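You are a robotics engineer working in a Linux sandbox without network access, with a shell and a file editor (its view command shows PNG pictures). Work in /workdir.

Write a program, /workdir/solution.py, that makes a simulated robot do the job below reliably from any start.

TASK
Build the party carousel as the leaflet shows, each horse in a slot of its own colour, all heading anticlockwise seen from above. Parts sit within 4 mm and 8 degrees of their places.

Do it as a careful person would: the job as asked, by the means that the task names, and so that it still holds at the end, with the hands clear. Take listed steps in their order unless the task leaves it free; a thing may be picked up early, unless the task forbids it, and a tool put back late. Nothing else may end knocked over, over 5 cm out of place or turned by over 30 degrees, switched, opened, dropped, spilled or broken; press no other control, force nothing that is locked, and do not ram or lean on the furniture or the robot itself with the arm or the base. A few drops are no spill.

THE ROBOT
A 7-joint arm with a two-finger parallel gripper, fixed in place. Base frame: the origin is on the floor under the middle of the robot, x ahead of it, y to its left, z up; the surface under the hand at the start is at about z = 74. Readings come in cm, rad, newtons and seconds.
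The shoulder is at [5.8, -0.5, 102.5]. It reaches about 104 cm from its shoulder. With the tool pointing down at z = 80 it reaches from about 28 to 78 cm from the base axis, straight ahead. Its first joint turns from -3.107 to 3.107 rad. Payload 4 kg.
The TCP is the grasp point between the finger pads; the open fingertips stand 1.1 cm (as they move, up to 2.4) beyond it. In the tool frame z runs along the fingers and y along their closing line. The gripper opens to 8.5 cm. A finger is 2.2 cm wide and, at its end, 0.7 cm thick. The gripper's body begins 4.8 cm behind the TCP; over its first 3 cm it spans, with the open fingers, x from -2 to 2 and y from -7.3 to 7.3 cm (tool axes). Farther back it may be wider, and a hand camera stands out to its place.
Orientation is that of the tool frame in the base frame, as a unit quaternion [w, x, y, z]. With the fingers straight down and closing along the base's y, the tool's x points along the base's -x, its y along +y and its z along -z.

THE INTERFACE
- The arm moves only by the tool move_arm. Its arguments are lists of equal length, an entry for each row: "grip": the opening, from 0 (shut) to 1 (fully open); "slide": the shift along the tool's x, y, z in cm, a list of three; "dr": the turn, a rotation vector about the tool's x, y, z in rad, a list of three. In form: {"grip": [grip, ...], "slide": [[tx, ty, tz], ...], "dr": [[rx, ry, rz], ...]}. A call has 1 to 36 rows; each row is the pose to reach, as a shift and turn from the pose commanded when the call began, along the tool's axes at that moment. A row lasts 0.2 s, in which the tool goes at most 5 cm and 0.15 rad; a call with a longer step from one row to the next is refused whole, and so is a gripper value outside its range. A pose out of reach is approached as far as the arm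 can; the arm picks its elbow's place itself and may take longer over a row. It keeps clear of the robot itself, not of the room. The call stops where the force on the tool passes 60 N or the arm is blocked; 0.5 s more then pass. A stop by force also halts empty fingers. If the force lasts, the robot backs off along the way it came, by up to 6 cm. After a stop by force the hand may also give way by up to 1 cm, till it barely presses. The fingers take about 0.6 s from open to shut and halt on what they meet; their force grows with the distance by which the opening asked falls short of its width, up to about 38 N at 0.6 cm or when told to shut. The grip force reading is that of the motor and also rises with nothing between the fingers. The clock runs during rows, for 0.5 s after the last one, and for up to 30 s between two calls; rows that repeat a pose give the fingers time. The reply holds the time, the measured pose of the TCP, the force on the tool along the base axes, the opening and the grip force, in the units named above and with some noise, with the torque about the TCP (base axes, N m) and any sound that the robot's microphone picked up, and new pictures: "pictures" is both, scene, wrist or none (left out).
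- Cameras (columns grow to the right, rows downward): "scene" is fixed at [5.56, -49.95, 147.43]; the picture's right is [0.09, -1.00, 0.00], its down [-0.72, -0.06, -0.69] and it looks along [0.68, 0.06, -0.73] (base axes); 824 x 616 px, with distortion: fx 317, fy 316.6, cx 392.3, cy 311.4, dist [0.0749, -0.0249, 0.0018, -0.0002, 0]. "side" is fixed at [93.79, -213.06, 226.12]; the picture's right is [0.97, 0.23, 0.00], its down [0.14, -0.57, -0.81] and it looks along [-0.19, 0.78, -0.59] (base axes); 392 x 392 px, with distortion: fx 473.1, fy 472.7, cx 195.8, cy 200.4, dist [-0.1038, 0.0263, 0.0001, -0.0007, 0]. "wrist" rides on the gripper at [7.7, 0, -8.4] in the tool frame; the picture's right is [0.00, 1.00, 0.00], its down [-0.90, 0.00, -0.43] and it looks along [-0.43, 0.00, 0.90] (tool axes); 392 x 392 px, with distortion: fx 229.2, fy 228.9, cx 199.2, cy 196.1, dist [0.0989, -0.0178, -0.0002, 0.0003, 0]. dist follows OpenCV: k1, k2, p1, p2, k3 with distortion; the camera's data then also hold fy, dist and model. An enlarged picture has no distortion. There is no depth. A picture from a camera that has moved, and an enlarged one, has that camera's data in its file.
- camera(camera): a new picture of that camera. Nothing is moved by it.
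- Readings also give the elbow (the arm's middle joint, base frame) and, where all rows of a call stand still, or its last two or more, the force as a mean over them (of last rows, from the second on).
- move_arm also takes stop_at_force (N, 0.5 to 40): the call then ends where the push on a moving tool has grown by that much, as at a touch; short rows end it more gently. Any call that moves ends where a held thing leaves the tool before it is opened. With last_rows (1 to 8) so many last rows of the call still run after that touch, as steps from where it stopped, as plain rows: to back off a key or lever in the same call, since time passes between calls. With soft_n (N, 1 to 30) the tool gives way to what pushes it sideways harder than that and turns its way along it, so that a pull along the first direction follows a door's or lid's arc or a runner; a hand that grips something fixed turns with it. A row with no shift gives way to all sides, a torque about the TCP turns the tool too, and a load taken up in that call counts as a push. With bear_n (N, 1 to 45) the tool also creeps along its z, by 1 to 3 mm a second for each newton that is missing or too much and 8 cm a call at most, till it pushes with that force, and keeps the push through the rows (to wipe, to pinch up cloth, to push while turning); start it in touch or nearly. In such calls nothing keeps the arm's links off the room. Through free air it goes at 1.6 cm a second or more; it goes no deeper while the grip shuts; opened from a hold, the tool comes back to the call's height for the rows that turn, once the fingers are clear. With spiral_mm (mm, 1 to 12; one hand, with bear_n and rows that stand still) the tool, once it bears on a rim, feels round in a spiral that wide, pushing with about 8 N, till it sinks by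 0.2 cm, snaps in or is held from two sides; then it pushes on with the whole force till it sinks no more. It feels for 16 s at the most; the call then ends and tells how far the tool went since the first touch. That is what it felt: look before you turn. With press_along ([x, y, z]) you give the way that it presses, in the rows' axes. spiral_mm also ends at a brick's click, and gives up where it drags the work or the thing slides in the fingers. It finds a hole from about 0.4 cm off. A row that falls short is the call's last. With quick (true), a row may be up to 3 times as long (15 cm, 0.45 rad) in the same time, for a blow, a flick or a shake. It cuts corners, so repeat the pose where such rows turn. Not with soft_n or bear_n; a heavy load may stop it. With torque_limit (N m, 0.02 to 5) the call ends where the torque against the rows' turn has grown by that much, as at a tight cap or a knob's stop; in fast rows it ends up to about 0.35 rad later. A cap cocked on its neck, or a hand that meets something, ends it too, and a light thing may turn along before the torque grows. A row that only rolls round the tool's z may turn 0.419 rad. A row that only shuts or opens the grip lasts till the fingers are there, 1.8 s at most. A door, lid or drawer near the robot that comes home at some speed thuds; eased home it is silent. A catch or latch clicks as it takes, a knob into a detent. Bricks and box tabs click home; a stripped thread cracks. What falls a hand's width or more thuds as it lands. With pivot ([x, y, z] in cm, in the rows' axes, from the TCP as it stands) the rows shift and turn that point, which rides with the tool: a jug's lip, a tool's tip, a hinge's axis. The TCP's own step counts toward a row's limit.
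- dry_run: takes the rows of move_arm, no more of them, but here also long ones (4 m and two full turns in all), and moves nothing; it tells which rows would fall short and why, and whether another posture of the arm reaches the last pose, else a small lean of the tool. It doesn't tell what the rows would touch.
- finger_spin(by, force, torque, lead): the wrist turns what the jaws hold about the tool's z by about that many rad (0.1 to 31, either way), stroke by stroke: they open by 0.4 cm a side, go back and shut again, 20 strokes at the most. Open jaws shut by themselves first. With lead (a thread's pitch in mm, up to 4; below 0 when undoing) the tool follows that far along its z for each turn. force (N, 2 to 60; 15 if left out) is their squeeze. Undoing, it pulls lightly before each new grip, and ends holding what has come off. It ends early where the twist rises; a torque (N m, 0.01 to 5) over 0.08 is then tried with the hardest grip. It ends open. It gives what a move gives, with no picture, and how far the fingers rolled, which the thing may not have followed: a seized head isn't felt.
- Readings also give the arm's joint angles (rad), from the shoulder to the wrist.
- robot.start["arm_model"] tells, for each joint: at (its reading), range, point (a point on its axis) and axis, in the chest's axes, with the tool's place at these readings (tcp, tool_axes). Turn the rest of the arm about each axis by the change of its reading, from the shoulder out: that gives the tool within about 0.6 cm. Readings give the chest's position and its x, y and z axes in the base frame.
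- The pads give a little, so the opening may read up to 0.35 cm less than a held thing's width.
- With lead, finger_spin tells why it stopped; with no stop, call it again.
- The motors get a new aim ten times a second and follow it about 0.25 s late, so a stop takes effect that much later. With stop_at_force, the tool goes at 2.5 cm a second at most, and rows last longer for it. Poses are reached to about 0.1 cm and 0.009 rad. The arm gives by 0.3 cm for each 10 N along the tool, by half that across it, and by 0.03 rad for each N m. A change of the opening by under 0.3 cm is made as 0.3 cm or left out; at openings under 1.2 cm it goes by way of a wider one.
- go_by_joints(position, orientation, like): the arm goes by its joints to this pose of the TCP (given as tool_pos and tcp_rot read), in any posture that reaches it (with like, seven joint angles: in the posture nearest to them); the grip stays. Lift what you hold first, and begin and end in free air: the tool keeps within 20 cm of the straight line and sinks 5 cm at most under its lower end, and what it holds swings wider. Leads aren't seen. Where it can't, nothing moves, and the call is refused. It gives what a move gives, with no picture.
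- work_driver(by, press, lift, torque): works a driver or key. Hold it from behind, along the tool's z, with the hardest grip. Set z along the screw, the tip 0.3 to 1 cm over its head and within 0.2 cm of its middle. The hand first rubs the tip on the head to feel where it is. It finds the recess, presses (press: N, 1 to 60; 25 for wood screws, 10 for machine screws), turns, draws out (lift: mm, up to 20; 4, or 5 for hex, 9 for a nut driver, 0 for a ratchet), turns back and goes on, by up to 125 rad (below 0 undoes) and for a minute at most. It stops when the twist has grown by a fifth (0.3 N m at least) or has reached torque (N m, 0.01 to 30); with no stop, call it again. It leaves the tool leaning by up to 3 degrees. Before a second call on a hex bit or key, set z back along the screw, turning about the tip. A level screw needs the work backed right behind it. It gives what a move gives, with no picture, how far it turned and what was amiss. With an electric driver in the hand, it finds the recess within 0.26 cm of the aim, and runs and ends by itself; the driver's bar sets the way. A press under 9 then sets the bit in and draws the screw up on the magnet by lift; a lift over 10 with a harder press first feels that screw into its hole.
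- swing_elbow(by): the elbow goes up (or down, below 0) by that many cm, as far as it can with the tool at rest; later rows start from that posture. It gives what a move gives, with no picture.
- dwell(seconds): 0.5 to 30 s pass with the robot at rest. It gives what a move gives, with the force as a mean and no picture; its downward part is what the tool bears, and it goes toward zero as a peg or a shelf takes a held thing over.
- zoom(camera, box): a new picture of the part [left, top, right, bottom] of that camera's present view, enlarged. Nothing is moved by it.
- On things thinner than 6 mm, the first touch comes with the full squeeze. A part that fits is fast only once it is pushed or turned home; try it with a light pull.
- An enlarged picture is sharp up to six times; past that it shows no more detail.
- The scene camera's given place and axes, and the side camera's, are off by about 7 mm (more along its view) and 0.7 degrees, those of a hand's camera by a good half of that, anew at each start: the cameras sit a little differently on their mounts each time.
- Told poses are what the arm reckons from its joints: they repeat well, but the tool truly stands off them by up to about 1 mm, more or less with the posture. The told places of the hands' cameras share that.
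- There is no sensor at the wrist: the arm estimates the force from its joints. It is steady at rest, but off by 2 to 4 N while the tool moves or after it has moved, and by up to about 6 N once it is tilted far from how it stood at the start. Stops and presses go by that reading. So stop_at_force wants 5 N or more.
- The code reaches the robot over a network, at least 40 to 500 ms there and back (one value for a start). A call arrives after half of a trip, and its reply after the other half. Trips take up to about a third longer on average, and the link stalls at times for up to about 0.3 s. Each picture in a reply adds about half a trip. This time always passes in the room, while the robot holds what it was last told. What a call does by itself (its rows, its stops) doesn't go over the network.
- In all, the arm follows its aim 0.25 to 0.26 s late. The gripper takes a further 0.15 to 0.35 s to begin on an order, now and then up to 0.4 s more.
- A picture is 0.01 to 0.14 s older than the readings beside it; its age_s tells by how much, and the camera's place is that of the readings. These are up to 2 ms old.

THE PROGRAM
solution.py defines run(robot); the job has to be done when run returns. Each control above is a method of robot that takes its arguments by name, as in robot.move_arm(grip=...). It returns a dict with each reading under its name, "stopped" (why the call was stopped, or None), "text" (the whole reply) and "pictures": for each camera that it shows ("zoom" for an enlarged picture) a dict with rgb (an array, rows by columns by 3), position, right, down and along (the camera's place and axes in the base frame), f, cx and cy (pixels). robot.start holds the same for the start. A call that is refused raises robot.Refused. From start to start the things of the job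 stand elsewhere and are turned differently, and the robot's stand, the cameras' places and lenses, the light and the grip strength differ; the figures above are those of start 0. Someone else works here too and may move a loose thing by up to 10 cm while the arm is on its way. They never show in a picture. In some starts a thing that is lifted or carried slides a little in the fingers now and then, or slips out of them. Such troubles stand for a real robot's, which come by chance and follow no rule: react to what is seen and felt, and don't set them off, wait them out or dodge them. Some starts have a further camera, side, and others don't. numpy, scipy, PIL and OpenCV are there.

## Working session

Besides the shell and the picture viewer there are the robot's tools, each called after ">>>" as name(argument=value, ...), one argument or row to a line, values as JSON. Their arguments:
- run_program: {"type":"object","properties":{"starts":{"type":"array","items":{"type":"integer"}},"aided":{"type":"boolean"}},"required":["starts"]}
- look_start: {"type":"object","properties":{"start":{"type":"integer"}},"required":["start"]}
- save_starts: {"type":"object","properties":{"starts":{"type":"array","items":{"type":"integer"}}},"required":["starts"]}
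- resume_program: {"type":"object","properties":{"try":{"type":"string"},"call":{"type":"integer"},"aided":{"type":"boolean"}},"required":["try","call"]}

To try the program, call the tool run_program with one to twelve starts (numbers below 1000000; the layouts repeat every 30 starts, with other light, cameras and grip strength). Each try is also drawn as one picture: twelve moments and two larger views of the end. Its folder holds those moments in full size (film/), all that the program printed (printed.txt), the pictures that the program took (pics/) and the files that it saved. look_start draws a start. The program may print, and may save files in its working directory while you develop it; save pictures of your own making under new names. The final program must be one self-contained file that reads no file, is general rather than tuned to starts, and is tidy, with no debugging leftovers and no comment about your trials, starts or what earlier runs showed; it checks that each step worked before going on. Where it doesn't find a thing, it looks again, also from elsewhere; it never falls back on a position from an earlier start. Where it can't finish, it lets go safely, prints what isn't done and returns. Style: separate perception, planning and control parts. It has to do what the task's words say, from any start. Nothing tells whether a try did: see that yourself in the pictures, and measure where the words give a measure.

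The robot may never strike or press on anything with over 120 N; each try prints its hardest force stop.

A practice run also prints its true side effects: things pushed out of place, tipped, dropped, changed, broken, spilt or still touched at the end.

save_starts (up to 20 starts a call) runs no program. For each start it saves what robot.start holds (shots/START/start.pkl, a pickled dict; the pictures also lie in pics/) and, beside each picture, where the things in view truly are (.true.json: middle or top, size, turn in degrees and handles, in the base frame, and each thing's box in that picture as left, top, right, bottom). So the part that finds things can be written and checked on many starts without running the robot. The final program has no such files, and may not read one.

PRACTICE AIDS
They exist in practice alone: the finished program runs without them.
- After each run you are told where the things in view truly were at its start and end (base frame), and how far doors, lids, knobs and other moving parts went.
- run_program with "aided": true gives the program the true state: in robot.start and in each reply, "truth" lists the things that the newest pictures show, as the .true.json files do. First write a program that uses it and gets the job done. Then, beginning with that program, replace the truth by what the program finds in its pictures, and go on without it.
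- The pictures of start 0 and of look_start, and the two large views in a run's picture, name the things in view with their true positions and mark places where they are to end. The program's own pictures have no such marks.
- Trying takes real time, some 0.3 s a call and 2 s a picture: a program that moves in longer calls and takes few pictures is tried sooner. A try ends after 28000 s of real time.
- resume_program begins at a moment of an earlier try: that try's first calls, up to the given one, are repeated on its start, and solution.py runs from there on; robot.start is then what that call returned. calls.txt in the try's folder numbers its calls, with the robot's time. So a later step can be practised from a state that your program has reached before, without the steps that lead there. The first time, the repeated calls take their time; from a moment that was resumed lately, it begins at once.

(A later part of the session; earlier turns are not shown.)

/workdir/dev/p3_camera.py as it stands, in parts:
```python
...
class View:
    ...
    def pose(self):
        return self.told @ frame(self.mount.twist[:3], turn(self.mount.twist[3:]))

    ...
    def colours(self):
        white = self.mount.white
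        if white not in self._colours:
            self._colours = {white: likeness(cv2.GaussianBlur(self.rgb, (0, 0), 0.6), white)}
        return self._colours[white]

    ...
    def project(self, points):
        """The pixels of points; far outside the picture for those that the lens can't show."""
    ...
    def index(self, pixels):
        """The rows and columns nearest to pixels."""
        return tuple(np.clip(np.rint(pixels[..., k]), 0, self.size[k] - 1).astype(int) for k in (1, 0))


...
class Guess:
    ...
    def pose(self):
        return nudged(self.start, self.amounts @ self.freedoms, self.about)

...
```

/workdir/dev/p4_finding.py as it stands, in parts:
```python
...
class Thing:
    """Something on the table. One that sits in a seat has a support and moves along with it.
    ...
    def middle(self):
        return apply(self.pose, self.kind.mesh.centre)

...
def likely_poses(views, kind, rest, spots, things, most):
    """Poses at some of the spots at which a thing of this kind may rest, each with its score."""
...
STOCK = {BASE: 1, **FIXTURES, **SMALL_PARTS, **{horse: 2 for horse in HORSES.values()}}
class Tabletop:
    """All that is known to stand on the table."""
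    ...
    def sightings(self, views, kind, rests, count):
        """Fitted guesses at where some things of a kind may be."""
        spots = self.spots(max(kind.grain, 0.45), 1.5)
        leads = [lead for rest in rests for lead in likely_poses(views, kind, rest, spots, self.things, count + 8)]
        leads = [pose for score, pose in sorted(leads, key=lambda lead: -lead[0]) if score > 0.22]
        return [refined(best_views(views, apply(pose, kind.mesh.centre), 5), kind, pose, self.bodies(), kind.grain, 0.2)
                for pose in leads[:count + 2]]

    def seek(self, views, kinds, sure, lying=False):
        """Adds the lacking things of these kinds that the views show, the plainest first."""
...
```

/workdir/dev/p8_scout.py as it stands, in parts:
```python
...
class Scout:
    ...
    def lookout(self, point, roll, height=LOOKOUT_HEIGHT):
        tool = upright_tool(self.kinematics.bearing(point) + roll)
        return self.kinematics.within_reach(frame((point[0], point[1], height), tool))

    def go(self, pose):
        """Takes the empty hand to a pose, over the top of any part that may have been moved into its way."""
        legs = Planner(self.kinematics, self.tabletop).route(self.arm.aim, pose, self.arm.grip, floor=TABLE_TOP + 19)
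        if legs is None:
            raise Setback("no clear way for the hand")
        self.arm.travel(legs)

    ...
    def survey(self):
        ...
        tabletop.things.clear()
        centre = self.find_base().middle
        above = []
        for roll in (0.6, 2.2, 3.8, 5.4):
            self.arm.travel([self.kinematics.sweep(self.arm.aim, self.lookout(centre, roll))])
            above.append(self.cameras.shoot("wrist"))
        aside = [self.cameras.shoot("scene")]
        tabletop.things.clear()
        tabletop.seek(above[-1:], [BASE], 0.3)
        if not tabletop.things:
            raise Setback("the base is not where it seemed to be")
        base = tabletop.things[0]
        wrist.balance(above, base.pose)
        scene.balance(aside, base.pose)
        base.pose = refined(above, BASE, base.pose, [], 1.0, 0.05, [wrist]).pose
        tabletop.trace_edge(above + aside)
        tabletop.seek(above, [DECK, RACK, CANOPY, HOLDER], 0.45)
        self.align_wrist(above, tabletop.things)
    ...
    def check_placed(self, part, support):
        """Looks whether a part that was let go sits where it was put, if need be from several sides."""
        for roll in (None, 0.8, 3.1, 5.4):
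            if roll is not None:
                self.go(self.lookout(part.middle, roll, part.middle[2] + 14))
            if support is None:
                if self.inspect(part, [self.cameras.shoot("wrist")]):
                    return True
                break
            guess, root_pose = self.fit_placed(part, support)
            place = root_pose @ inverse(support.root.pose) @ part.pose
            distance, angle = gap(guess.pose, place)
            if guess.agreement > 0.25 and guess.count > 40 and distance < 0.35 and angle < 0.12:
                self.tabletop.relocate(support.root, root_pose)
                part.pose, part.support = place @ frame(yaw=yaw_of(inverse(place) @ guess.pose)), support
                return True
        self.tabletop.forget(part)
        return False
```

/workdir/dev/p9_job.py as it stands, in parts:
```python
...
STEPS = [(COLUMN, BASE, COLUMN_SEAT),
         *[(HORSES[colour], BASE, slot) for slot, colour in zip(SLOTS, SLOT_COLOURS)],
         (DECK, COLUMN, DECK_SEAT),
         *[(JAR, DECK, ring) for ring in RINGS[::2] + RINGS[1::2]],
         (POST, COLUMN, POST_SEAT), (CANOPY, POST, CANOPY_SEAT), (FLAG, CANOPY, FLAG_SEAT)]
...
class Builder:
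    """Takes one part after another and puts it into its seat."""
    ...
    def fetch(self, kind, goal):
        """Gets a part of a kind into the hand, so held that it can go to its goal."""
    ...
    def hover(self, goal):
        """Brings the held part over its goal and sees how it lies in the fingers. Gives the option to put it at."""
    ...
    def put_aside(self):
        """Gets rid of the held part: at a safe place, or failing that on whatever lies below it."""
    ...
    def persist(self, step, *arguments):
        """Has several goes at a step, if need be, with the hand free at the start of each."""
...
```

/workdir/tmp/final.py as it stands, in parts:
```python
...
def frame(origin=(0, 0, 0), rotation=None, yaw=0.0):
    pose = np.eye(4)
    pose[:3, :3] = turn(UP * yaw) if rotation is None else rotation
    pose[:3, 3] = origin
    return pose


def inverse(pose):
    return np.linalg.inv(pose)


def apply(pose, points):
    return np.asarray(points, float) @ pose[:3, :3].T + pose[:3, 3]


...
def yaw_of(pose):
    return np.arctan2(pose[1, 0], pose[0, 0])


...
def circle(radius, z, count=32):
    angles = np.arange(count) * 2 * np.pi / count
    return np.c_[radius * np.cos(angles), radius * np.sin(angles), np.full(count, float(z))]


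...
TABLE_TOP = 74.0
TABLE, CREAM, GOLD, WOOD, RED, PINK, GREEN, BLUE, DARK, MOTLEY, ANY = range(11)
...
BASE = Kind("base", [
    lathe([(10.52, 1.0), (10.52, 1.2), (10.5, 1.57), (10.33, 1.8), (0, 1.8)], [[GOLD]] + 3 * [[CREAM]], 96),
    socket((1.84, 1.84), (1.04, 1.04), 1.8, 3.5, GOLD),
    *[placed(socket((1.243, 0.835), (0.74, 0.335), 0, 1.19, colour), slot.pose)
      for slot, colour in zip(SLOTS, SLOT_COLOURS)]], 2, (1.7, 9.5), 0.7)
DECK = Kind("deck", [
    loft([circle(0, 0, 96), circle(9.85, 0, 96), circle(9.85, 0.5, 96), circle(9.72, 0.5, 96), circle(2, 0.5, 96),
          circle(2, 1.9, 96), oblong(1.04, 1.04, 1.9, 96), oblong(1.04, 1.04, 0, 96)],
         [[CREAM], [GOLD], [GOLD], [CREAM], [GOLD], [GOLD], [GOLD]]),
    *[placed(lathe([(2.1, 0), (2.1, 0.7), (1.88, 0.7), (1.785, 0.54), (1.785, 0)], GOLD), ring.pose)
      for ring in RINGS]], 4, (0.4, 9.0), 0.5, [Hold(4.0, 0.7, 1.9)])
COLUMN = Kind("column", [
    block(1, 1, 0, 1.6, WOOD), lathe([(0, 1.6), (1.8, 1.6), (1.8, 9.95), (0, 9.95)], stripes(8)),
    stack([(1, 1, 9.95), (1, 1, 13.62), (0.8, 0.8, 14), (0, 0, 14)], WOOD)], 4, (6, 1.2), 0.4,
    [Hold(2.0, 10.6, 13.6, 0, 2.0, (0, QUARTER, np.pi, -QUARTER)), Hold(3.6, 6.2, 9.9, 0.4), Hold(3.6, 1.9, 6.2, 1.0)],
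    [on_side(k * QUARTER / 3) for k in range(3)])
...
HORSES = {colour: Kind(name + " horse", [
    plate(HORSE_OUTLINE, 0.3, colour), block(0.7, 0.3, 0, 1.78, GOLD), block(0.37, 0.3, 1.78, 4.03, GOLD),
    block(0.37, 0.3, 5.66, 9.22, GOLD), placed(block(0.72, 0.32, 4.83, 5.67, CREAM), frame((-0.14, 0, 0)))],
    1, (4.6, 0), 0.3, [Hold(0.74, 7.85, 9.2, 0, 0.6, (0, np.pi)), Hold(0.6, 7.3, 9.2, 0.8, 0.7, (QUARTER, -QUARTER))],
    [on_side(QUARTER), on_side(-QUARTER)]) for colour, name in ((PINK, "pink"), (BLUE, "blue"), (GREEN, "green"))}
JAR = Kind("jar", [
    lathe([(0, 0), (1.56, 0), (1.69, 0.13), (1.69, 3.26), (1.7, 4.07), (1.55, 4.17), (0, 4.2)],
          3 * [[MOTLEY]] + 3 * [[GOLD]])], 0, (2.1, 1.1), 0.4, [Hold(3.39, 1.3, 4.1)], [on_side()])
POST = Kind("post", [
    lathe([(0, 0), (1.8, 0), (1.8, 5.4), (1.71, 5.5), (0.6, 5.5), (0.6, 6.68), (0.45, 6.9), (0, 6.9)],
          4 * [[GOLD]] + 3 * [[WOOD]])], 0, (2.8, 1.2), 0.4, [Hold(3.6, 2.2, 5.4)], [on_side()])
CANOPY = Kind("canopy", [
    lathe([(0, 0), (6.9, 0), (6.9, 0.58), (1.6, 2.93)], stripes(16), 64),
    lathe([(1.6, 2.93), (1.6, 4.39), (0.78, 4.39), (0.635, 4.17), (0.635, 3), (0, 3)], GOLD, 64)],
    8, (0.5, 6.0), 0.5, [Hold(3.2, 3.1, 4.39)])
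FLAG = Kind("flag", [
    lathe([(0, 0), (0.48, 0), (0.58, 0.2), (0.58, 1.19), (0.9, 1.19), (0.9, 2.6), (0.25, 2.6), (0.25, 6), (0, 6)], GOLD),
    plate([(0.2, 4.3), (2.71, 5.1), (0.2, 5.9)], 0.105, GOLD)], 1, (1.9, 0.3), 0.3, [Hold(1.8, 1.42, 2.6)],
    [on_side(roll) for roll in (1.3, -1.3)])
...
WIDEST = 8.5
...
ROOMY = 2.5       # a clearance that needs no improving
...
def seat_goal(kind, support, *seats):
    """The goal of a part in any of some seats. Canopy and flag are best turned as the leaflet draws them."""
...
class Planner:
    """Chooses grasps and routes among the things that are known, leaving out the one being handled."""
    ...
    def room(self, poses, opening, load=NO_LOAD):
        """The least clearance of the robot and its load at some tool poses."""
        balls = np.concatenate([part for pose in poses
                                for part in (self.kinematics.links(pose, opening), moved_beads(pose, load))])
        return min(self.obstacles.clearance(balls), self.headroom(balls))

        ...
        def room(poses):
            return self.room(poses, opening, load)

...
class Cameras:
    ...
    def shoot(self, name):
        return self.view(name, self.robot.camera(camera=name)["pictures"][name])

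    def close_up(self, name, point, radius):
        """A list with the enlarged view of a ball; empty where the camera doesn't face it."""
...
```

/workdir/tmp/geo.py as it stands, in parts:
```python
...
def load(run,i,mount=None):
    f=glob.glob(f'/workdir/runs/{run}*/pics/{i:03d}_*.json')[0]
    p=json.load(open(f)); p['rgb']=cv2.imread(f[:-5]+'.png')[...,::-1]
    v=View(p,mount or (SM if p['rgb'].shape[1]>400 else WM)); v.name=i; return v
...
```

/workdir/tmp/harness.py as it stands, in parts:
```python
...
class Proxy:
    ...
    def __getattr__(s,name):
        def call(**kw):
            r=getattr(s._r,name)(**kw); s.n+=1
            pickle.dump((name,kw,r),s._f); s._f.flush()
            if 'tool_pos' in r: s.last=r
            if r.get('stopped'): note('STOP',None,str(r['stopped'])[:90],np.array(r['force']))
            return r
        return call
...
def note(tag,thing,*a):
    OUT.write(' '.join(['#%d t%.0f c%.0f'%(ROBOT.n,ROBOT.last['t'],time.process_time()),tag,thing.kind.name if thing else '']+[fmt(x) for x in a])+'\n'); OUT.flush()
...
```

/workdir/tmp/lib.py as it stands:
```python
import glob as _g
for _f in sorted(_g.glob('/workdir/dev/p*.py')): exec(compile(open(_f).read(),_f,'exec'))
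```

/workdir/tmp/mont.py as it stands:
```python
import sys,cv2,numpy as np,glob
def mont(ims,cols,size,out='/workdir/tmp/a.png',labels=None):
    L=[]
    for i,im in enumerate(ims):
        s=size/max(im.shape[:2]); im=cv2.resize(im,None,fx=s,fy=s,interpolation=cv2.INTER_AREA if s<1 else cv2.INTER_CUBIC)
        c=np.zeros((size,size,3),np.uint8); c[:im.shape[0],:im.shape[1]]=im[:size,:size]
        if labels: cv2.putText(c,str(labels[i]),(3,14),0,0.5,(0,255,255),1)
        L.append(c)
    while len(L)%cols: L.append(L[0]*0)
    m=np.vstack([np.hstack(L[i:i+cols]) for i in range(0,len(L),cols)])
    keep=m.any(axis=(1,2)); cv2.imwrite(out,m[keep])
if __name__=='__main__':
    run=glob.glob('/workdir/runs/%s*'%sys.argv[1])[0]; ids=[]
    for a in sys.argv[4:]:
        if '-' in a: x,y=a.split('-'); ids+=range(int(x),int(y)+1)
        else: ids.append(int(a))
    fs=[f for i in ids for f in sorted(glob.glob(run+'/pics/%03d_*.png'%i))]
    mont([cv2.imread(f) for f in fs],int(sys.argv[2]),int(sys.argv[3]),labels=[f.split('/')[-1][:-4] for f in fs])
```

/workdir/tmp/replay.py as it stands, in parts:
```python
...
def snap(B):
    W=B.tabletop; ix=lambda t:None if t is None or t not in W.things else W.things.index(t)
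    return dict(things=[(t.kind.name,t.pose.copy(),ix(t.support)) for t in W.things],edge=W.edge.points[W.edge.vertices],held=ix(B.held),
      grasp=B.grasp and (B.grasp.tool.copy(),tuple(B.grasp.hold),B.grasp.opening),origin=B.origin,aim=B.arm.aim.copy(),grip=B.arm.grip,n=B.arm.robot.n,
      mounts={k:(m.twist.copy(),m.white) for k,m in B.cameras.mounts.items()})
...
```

View /workdir/runs/016_start53/film.png

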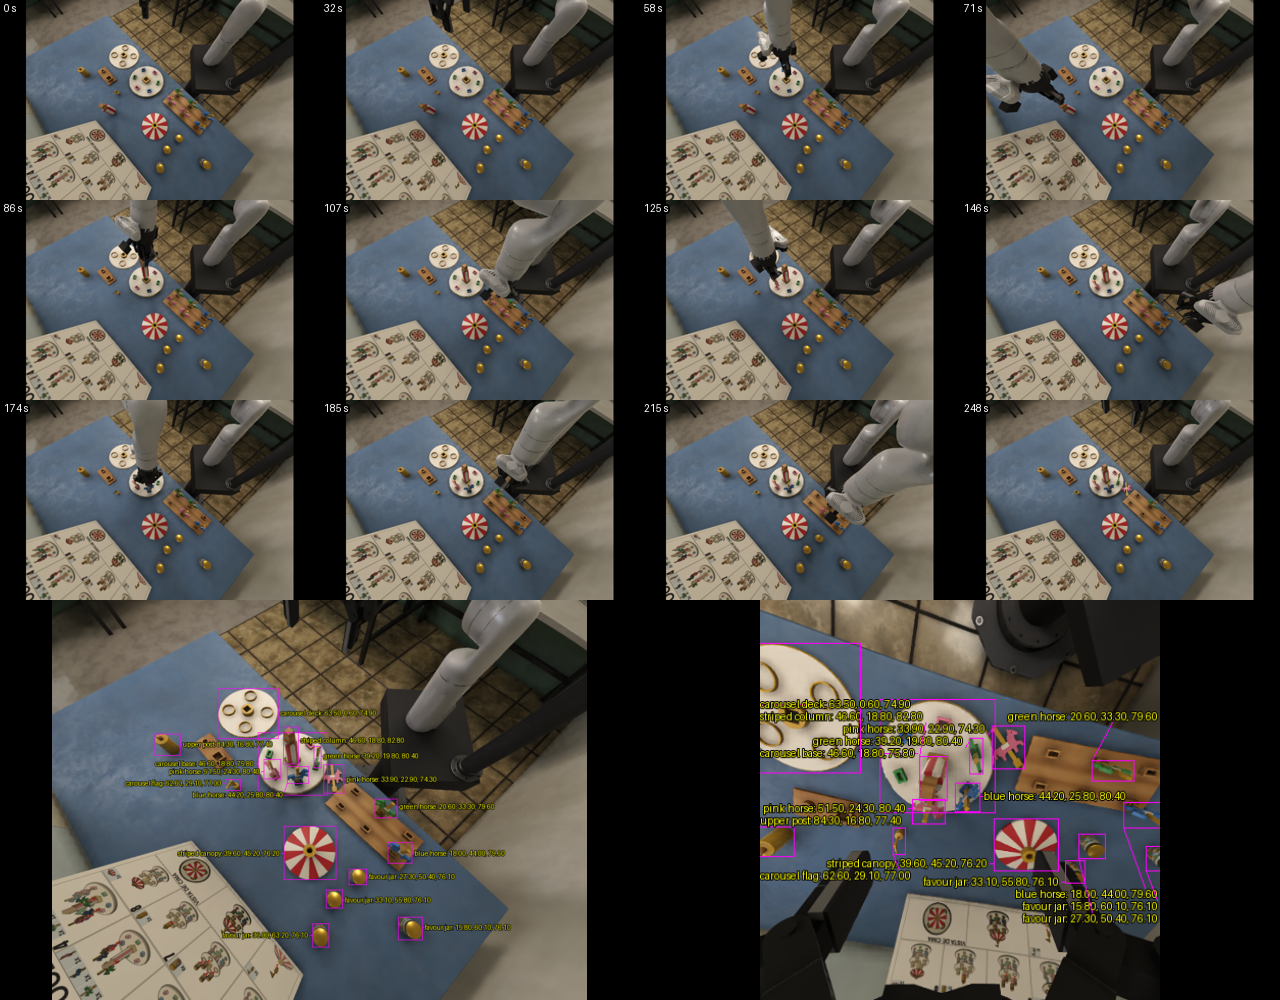

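```bash
cd /workdir && grep -n -B4 -A3 -i 'left the tool' runs/016_start53/calls.txt | cut -c1-250; head -5 runs/016_start53/calls.txt | cut -c1-300; sed -n 1,22p runs/016_start56/calls.txt | cut -c1-200; ls runs/016_start56/pics | head -20; ls runs/016_start53/
```

```text
1 1.6 s move_arm
2 18.3 s go_by_joints
3 19.5 s move_arm
4 19.7 s camera
5 23.7 s move_arm
1 1.4 s move_arm
2 16.8 s go_by_joints
3 17.9 s move_arm
4 18.0 s camera
5 21.9 s move_arm
6 22.1 s camera
7 26.0 s move_arm
8 26.1 s camera
9 30.1 s move_arm
10 30.3 s camera
11 30.5 s camera
12 32.4 s move_arm
13 47.5 s go_by_joints
14 48.6 s move_arm
15 48.7 s camera
16 52.6 s move_arm
17 52.8 s camera
18 56.7 s move_arm
19 56.8 s camera
20 60.8 s move_arm
21 60.9 s camera
22 61.2 s camera
000_scene.json
000_scene.png
000_side.json
000_side.png
000_wrist.json
000_wrist.png
005_wrist.json
005_wrist.png
008_wrist.json
008_wrist.png
010_wrist.json
010_wrist.png
013_wrist.json
013_wrist.png
014_scene.json
014_scene.png
019_wrist.json
019_wrist.png
022_wrist.json
022_wrist.png
calls.txt
film
film.png
pics
printed.txt
solution.py
```

```bash
cd /workdir && sed -n 95,119p runs/016_start53/calls.txt | tr '\n' ';'; python3 - <<'E'
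import sys; sys.path.insert(0,'tmp')
from geo import *
ims=[];lab=[]
for f in ['016_start56/pics/000_scene','016_start56/pics/005_wrist','016_start56/pics/013_wrist','016_start56/pics/014_scene']+[ '016_start53/pics/'+f.split('/')[-1][:-4] for f in sorted(glob.glob('runs/016_start53/pics/*.png'))[-4:]]:
    ims.append(cv2.imread('runs/'+f+'.png')); lab.append(f[9:].replace('/pics/',' '))
mont(ims,4,390,labels=lab)
E
```

```text
95 199.2 s move_arm;96 199.5 s camera;97 199.8 s zoom;98 201.6 s move_arm;99 201.8 s camera;100 202.2 s zoom;101 203.5 s move_arm;102 206.6 s move_arm;103 208.4 s move_arm;104 210.7 s move_arm;105 210.8 s camera;106 211.2 s zoom;107 214.9 s move_arm;108 215.2 s camera;109 215.5 s camera;110 217.6 s move_arm;111 217.8 s camera;112 221.2 s move_arm;113 223.2 s move_arm;114 225.9 s move_arm;115 229.8 s move_arm;116 236.3 s move_arm;117 236.5 s camera;118 236.8 s camera;119 248.4 s move_arm;
```

View /workdir/tmp/a.png

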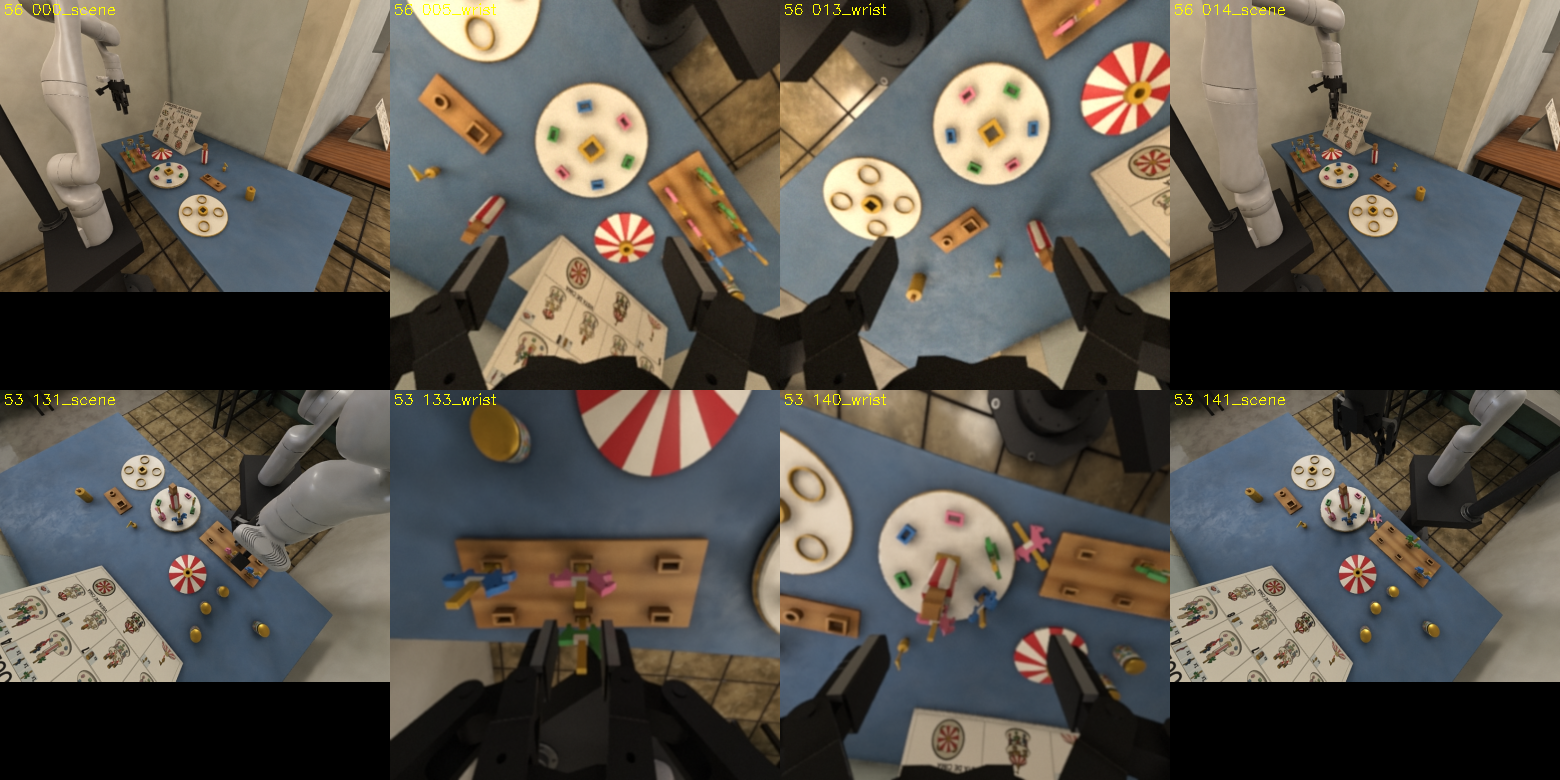

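```bash
cd /workdir && python3 - <<'E'
import sys; sys.path.insert(0,'tmp')
from geo import *
np.set_printoptions(precision=2,suppress=True)
for i in (5,8,10,13,19,22):
    v=load('016_start56',i); T=Tabletop()
    spots=T.spots(0.7,1.5)
    leads=likely_poses([v],BASE,np.eye(4),spots,[],9)
    print(i,[(round(s,2),p[:2,3],round(yaw_of(p)*57.3)) for s,p in leads],[(round(g.agreement,2),g.pose[:2,3],round(yaw_of(g.pose)*57.3)) for g in T.sightings([v],BASE,BASE.rests,1)])
    px=v.project(apply(frame((43.8,10.5,74)),circle(4.5,1.8))); print(np.median(v.rgb[v.index(px)],0), np.median(v.colours[v.index(px)][:,CREAM]))
E
```

```text
5 [(np.float64(0.49), array([44.6, 10.3]), 172), (np.float64(0.22), array([71.9, 27.1]), 74), (np.float64(0.14), array([45.3, 19.4]), 154), (np.float64(0.12), array([38.3, 13.8]), 69), (np.float64(0.11), array([47.4,  4.7]), 132), (np.float64(0.12), array([35.5,  6.8]), 120), (np.float64(0.15), array([35.5, 14.5]), 137), (np.float64(0.16), array([62.1, 31.3]), 177), (np.float64(0.09), array([52.3, 14.5]), 97)] [(np.float64(0.52), array([43.84, 10.64]), 177), (np.float64(0.02), array([71.87, 26.94]), 74)]
[248.  221.5 178.5] 0.9476928
8 [(np.float64(0.41), array([42.5, 11. ]), 6), (np.float64(0.14), array([46.7, 13.1]), 29), (np.float64(0.14), array([36.9, 13.8]), 154), (np.float64(0.13), array([46.7,  7.5]), 154), (np.float64(0.15), array([41.1, 15.9]), 126), (np.float64(0.14), array([ 32.7, -14.2]), 97), (np.float64(0.41), array([ 41.1, -19.1]), 120), (np.float64(0.11), array([34.8,  4.7]), 92), (np.float64(0.08), array([21.5, 39. ]), 177)] [(np.float64(0.0), array([ 41.1, -19.1]), 120), (np.float64(0.45), array([43.43, 10.6 ]), -3)]
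[231. 206. 166.] 0.9102669
10 [(np.float64(0.39), array([42.5, 10.3]), 0), (np.float64(0.49), array([ 40.4, -17.7]), 166), (np.float64(0.12), array([46.7,  6.8]), 137), (np.float64(0.11), array([36.2,  6.8]), 137), (np.float64(0.14), array([36.2, 13.8]), 80), (np.float64(0.22), array([ 34.8, -13.5]), 137), (np.float64(0.15), array([46.7, 13.1]), 29), (np.float64(0.14), array([ 46.7, -19.1]), 63), (np.float64(0.14), array([32.7,  8.9]), 132)] [(np.float64(0.06), array([ 40.43, -18.39]), 167), (np.float64(0.45), array([43.48, 10.21]), -3)]
[242.  216.5 176.5] 0.9643962
13 [(np.float64(0.43), array([44.6,  9.6]), 17), (np.float64(0.48), array([ 40.4, -17.7]), 80), (np.float64(0.12), array([48.8, 10.3]), 137), (np.float64(0.15), array([45.3, 18.7]), 69), (np.float64(0.14), array([ 34.8, -16.3]), 69), (np.float64(0.17), array([ 34.8, -19.8]), 114), (np.float64(0.13), array([45.3, 19.4]), 34), (np.float64(0.14), array([27.1, -5.8]), 63), (np.float64(0.16), array([ 43.2, -25.4]), 6)] [(np.float64(0.06), array([ 40.23, -18.33]), 79), (np.float64(0.18), array([43.86, 10.25]), 11)]
[254. 229. 185.] 0.9858329
19 [(np.float64(0.55), array([43.9, 10.3]), 0), (np.float64(0.13), array([36.9, 13.8]), 137), (np.float64(0.13), array([46.7, 17.3]), 132), (np.float64(0.14), array([48.1, 11. ]), 149), (np.float64(0.14), array([48.1, 10.3]), 137), (np.float64(0.25), array([69.1, 29.9]), 154), (np.float64(0.11), array([34.8, 14.5]), 74), (np.float64(0.11), array([36.2,  7.5]), 109), (np.float64(0.15), array([62.1, 33.4]), 177)] [(np.float64(0.46), array([43.81, 10.6 ]), -3), (np.float64(0.01), array([68.87, 30.15]), 155)]
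[234.  208.  167.5] 0.8992008
22 [(np.float64(0.42), array([42.5, 10.3]), 172), (np.float64(0.14), array([46. , 16.6]), 126), (np.float64(0.12), array([47.4, 11. ]), 143), (np.float64(0.11), array([34.1,  7.5]), 172), (np.float64(0.15), array([ 32.7, -14.2]), 6), (np.float64(0.07), array([42.5, -0.2]), 109), (np.float64(0.08), array([27.8, 15.9]), 103), (np.float64(0.15), array([36.9, 13.8]), 6), (np.float64(0.17), array([28.5, 45.3]), 114)] [(np.float64(0.42), array([43.43, 10.56]), 176)]
[221.  198.  159.5] 0.9322536
```

```bash
cd /workdir && python3 - <<'E'
def sub(f,a,b):
    s=open(f).read(); assert s.count(a)==1,(f,a,s.count(a)); open(f,'w').write(s.replace(a,b))
sub('dev/p8_scout.py','''        tabletop.seek(above[-1:], [BASE], 0.3)
''','''        for view in reversed(above):
            tabletop.seek([view], [BASE], 0.3)
''')
sub('dev/p8_scout.py','''                part.pose, part.support = place @ frame(yaw=yaw_of(inverse(place) @ guess.pose)), support
''','''                upright = place @ frame(yaw=yaw_of(inverse(place) @ guess.pose))
                part.pose, part.support = guess.pose if part.kind in HORSES.values() else upright, support
''')
E
cat > tmp/inject.py <<'E'
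"""practice only: makes a carried part fall, to exercise the recovery"""
import harness,lib,os,time
from lib import *
rng=np.random.default_rng([os.getpid(),int(time.time()*1e3)%100000])
ARMED=[None]
def install(proxy_cls=harness.Proxy):
    def move_arm(s,**kw):
        raw=s.__getattr__('move_arm'); n=len(kw['grip'])
        if ARMED[0] is None or n<6: return raw(**kw)
        k=int(np.clip(ARMED[0]*n,2,n-4)); ARMED[0]=None
        w=s.last['opening']; m=min(k+4,n)
        kw=dict(grip=[0.0]*k+[min((w+0.7)/8.5,1)]*(m-k),slide=kw['slide'][:m],dr=kw['dr'][:m])
        raw(**kw); z=[[0,0,0]]*3
        r=dict(raw(grip=[0.0]*3,slide=z,dr=z)); r['stopped']='the held thing left the tool'
        harness.note('INJECT',None,k,n); return r
    proxy_cls.move_arm=move_arm
def collect(robot):
    from replay import snap
    import pickle
    install(); B=Builder(robot); W=B.tabletop; B.persist(B.scout.survey); built={BASE:W.things[0]}; D=[]; broken=False
    last=rng.choice([COLUMN,DECK,POST,POST,CANOPY,FLAG,FLAG],1)[0]
    for kind,support,seat in STEPS:
        drop=broken or kind is last or (kind in HORSES.values() and rng.random()<0.6) or (kind is JAR and rng.random()<0.6)
        broken|=kind is last
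        if not drop:
            try: built[kind]=B.persist(B.install,kind,built[support],seat)
            except Setback: broken|=kind.name not in('jar',) and 'horse' not in kind.name; built[kind]=Thing(kind,built[support].pose@seat.pose,built[support])
            continue
        built[kind]=Thing(kind,built[support].pose@seat.pose,built[support])
        goal=seat_goal(kind,built[support],seat)
        try:
            B.fetch(kind,goal); part=B.held
            ARMED[0]=rng.uniform(0.05,0.85); B.hover(goal)
        except Setback as e:
            harness.note('PRINT',None,e); ARMED[0]=None
            if B.held: B.put_aside(); continue
            if not W.lost: continue
        W.lost.clear(); STOCK[kind]-=1; rec=dict(snap(B),kind=kind.name,from_=part.pose.copy(),shots=[]); B.arm.grip=WIDEST
        for roll in (0.6,2.2,3.8,5.4):
            try:
                pose=B.scout.lookout(part.middle,roll,TABLE_TOP+27)
                if Planner(B.kinematics,W).room([pose],WIDEST)<ROOMY: pose=B.scout.lookout(part.middle,roll)
                B.scout.go(pose)
            except Setback: continue
            B.cameras.shoot('wrist'); rec['shots'].append(robot.n)
        B.cameras.shoot('scene'); rec['scene']=robot.n
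        B.cameras.close_up('scene',np.r_[part.middle[:2],77],18); rec['zoom']=robot.n
        D.append(rec); pickle.dump(D,open('drops.pkl','wb'))
E
cat > solution.py <<'E'
import sys; sys.path.insert(0,'/workdir/tmp')
import harness, inject
def run(robot): harness.go(robot, inject.collect)
E
cd tmp && python3 -c "import inject, replay"
```

```text
(no output)
```

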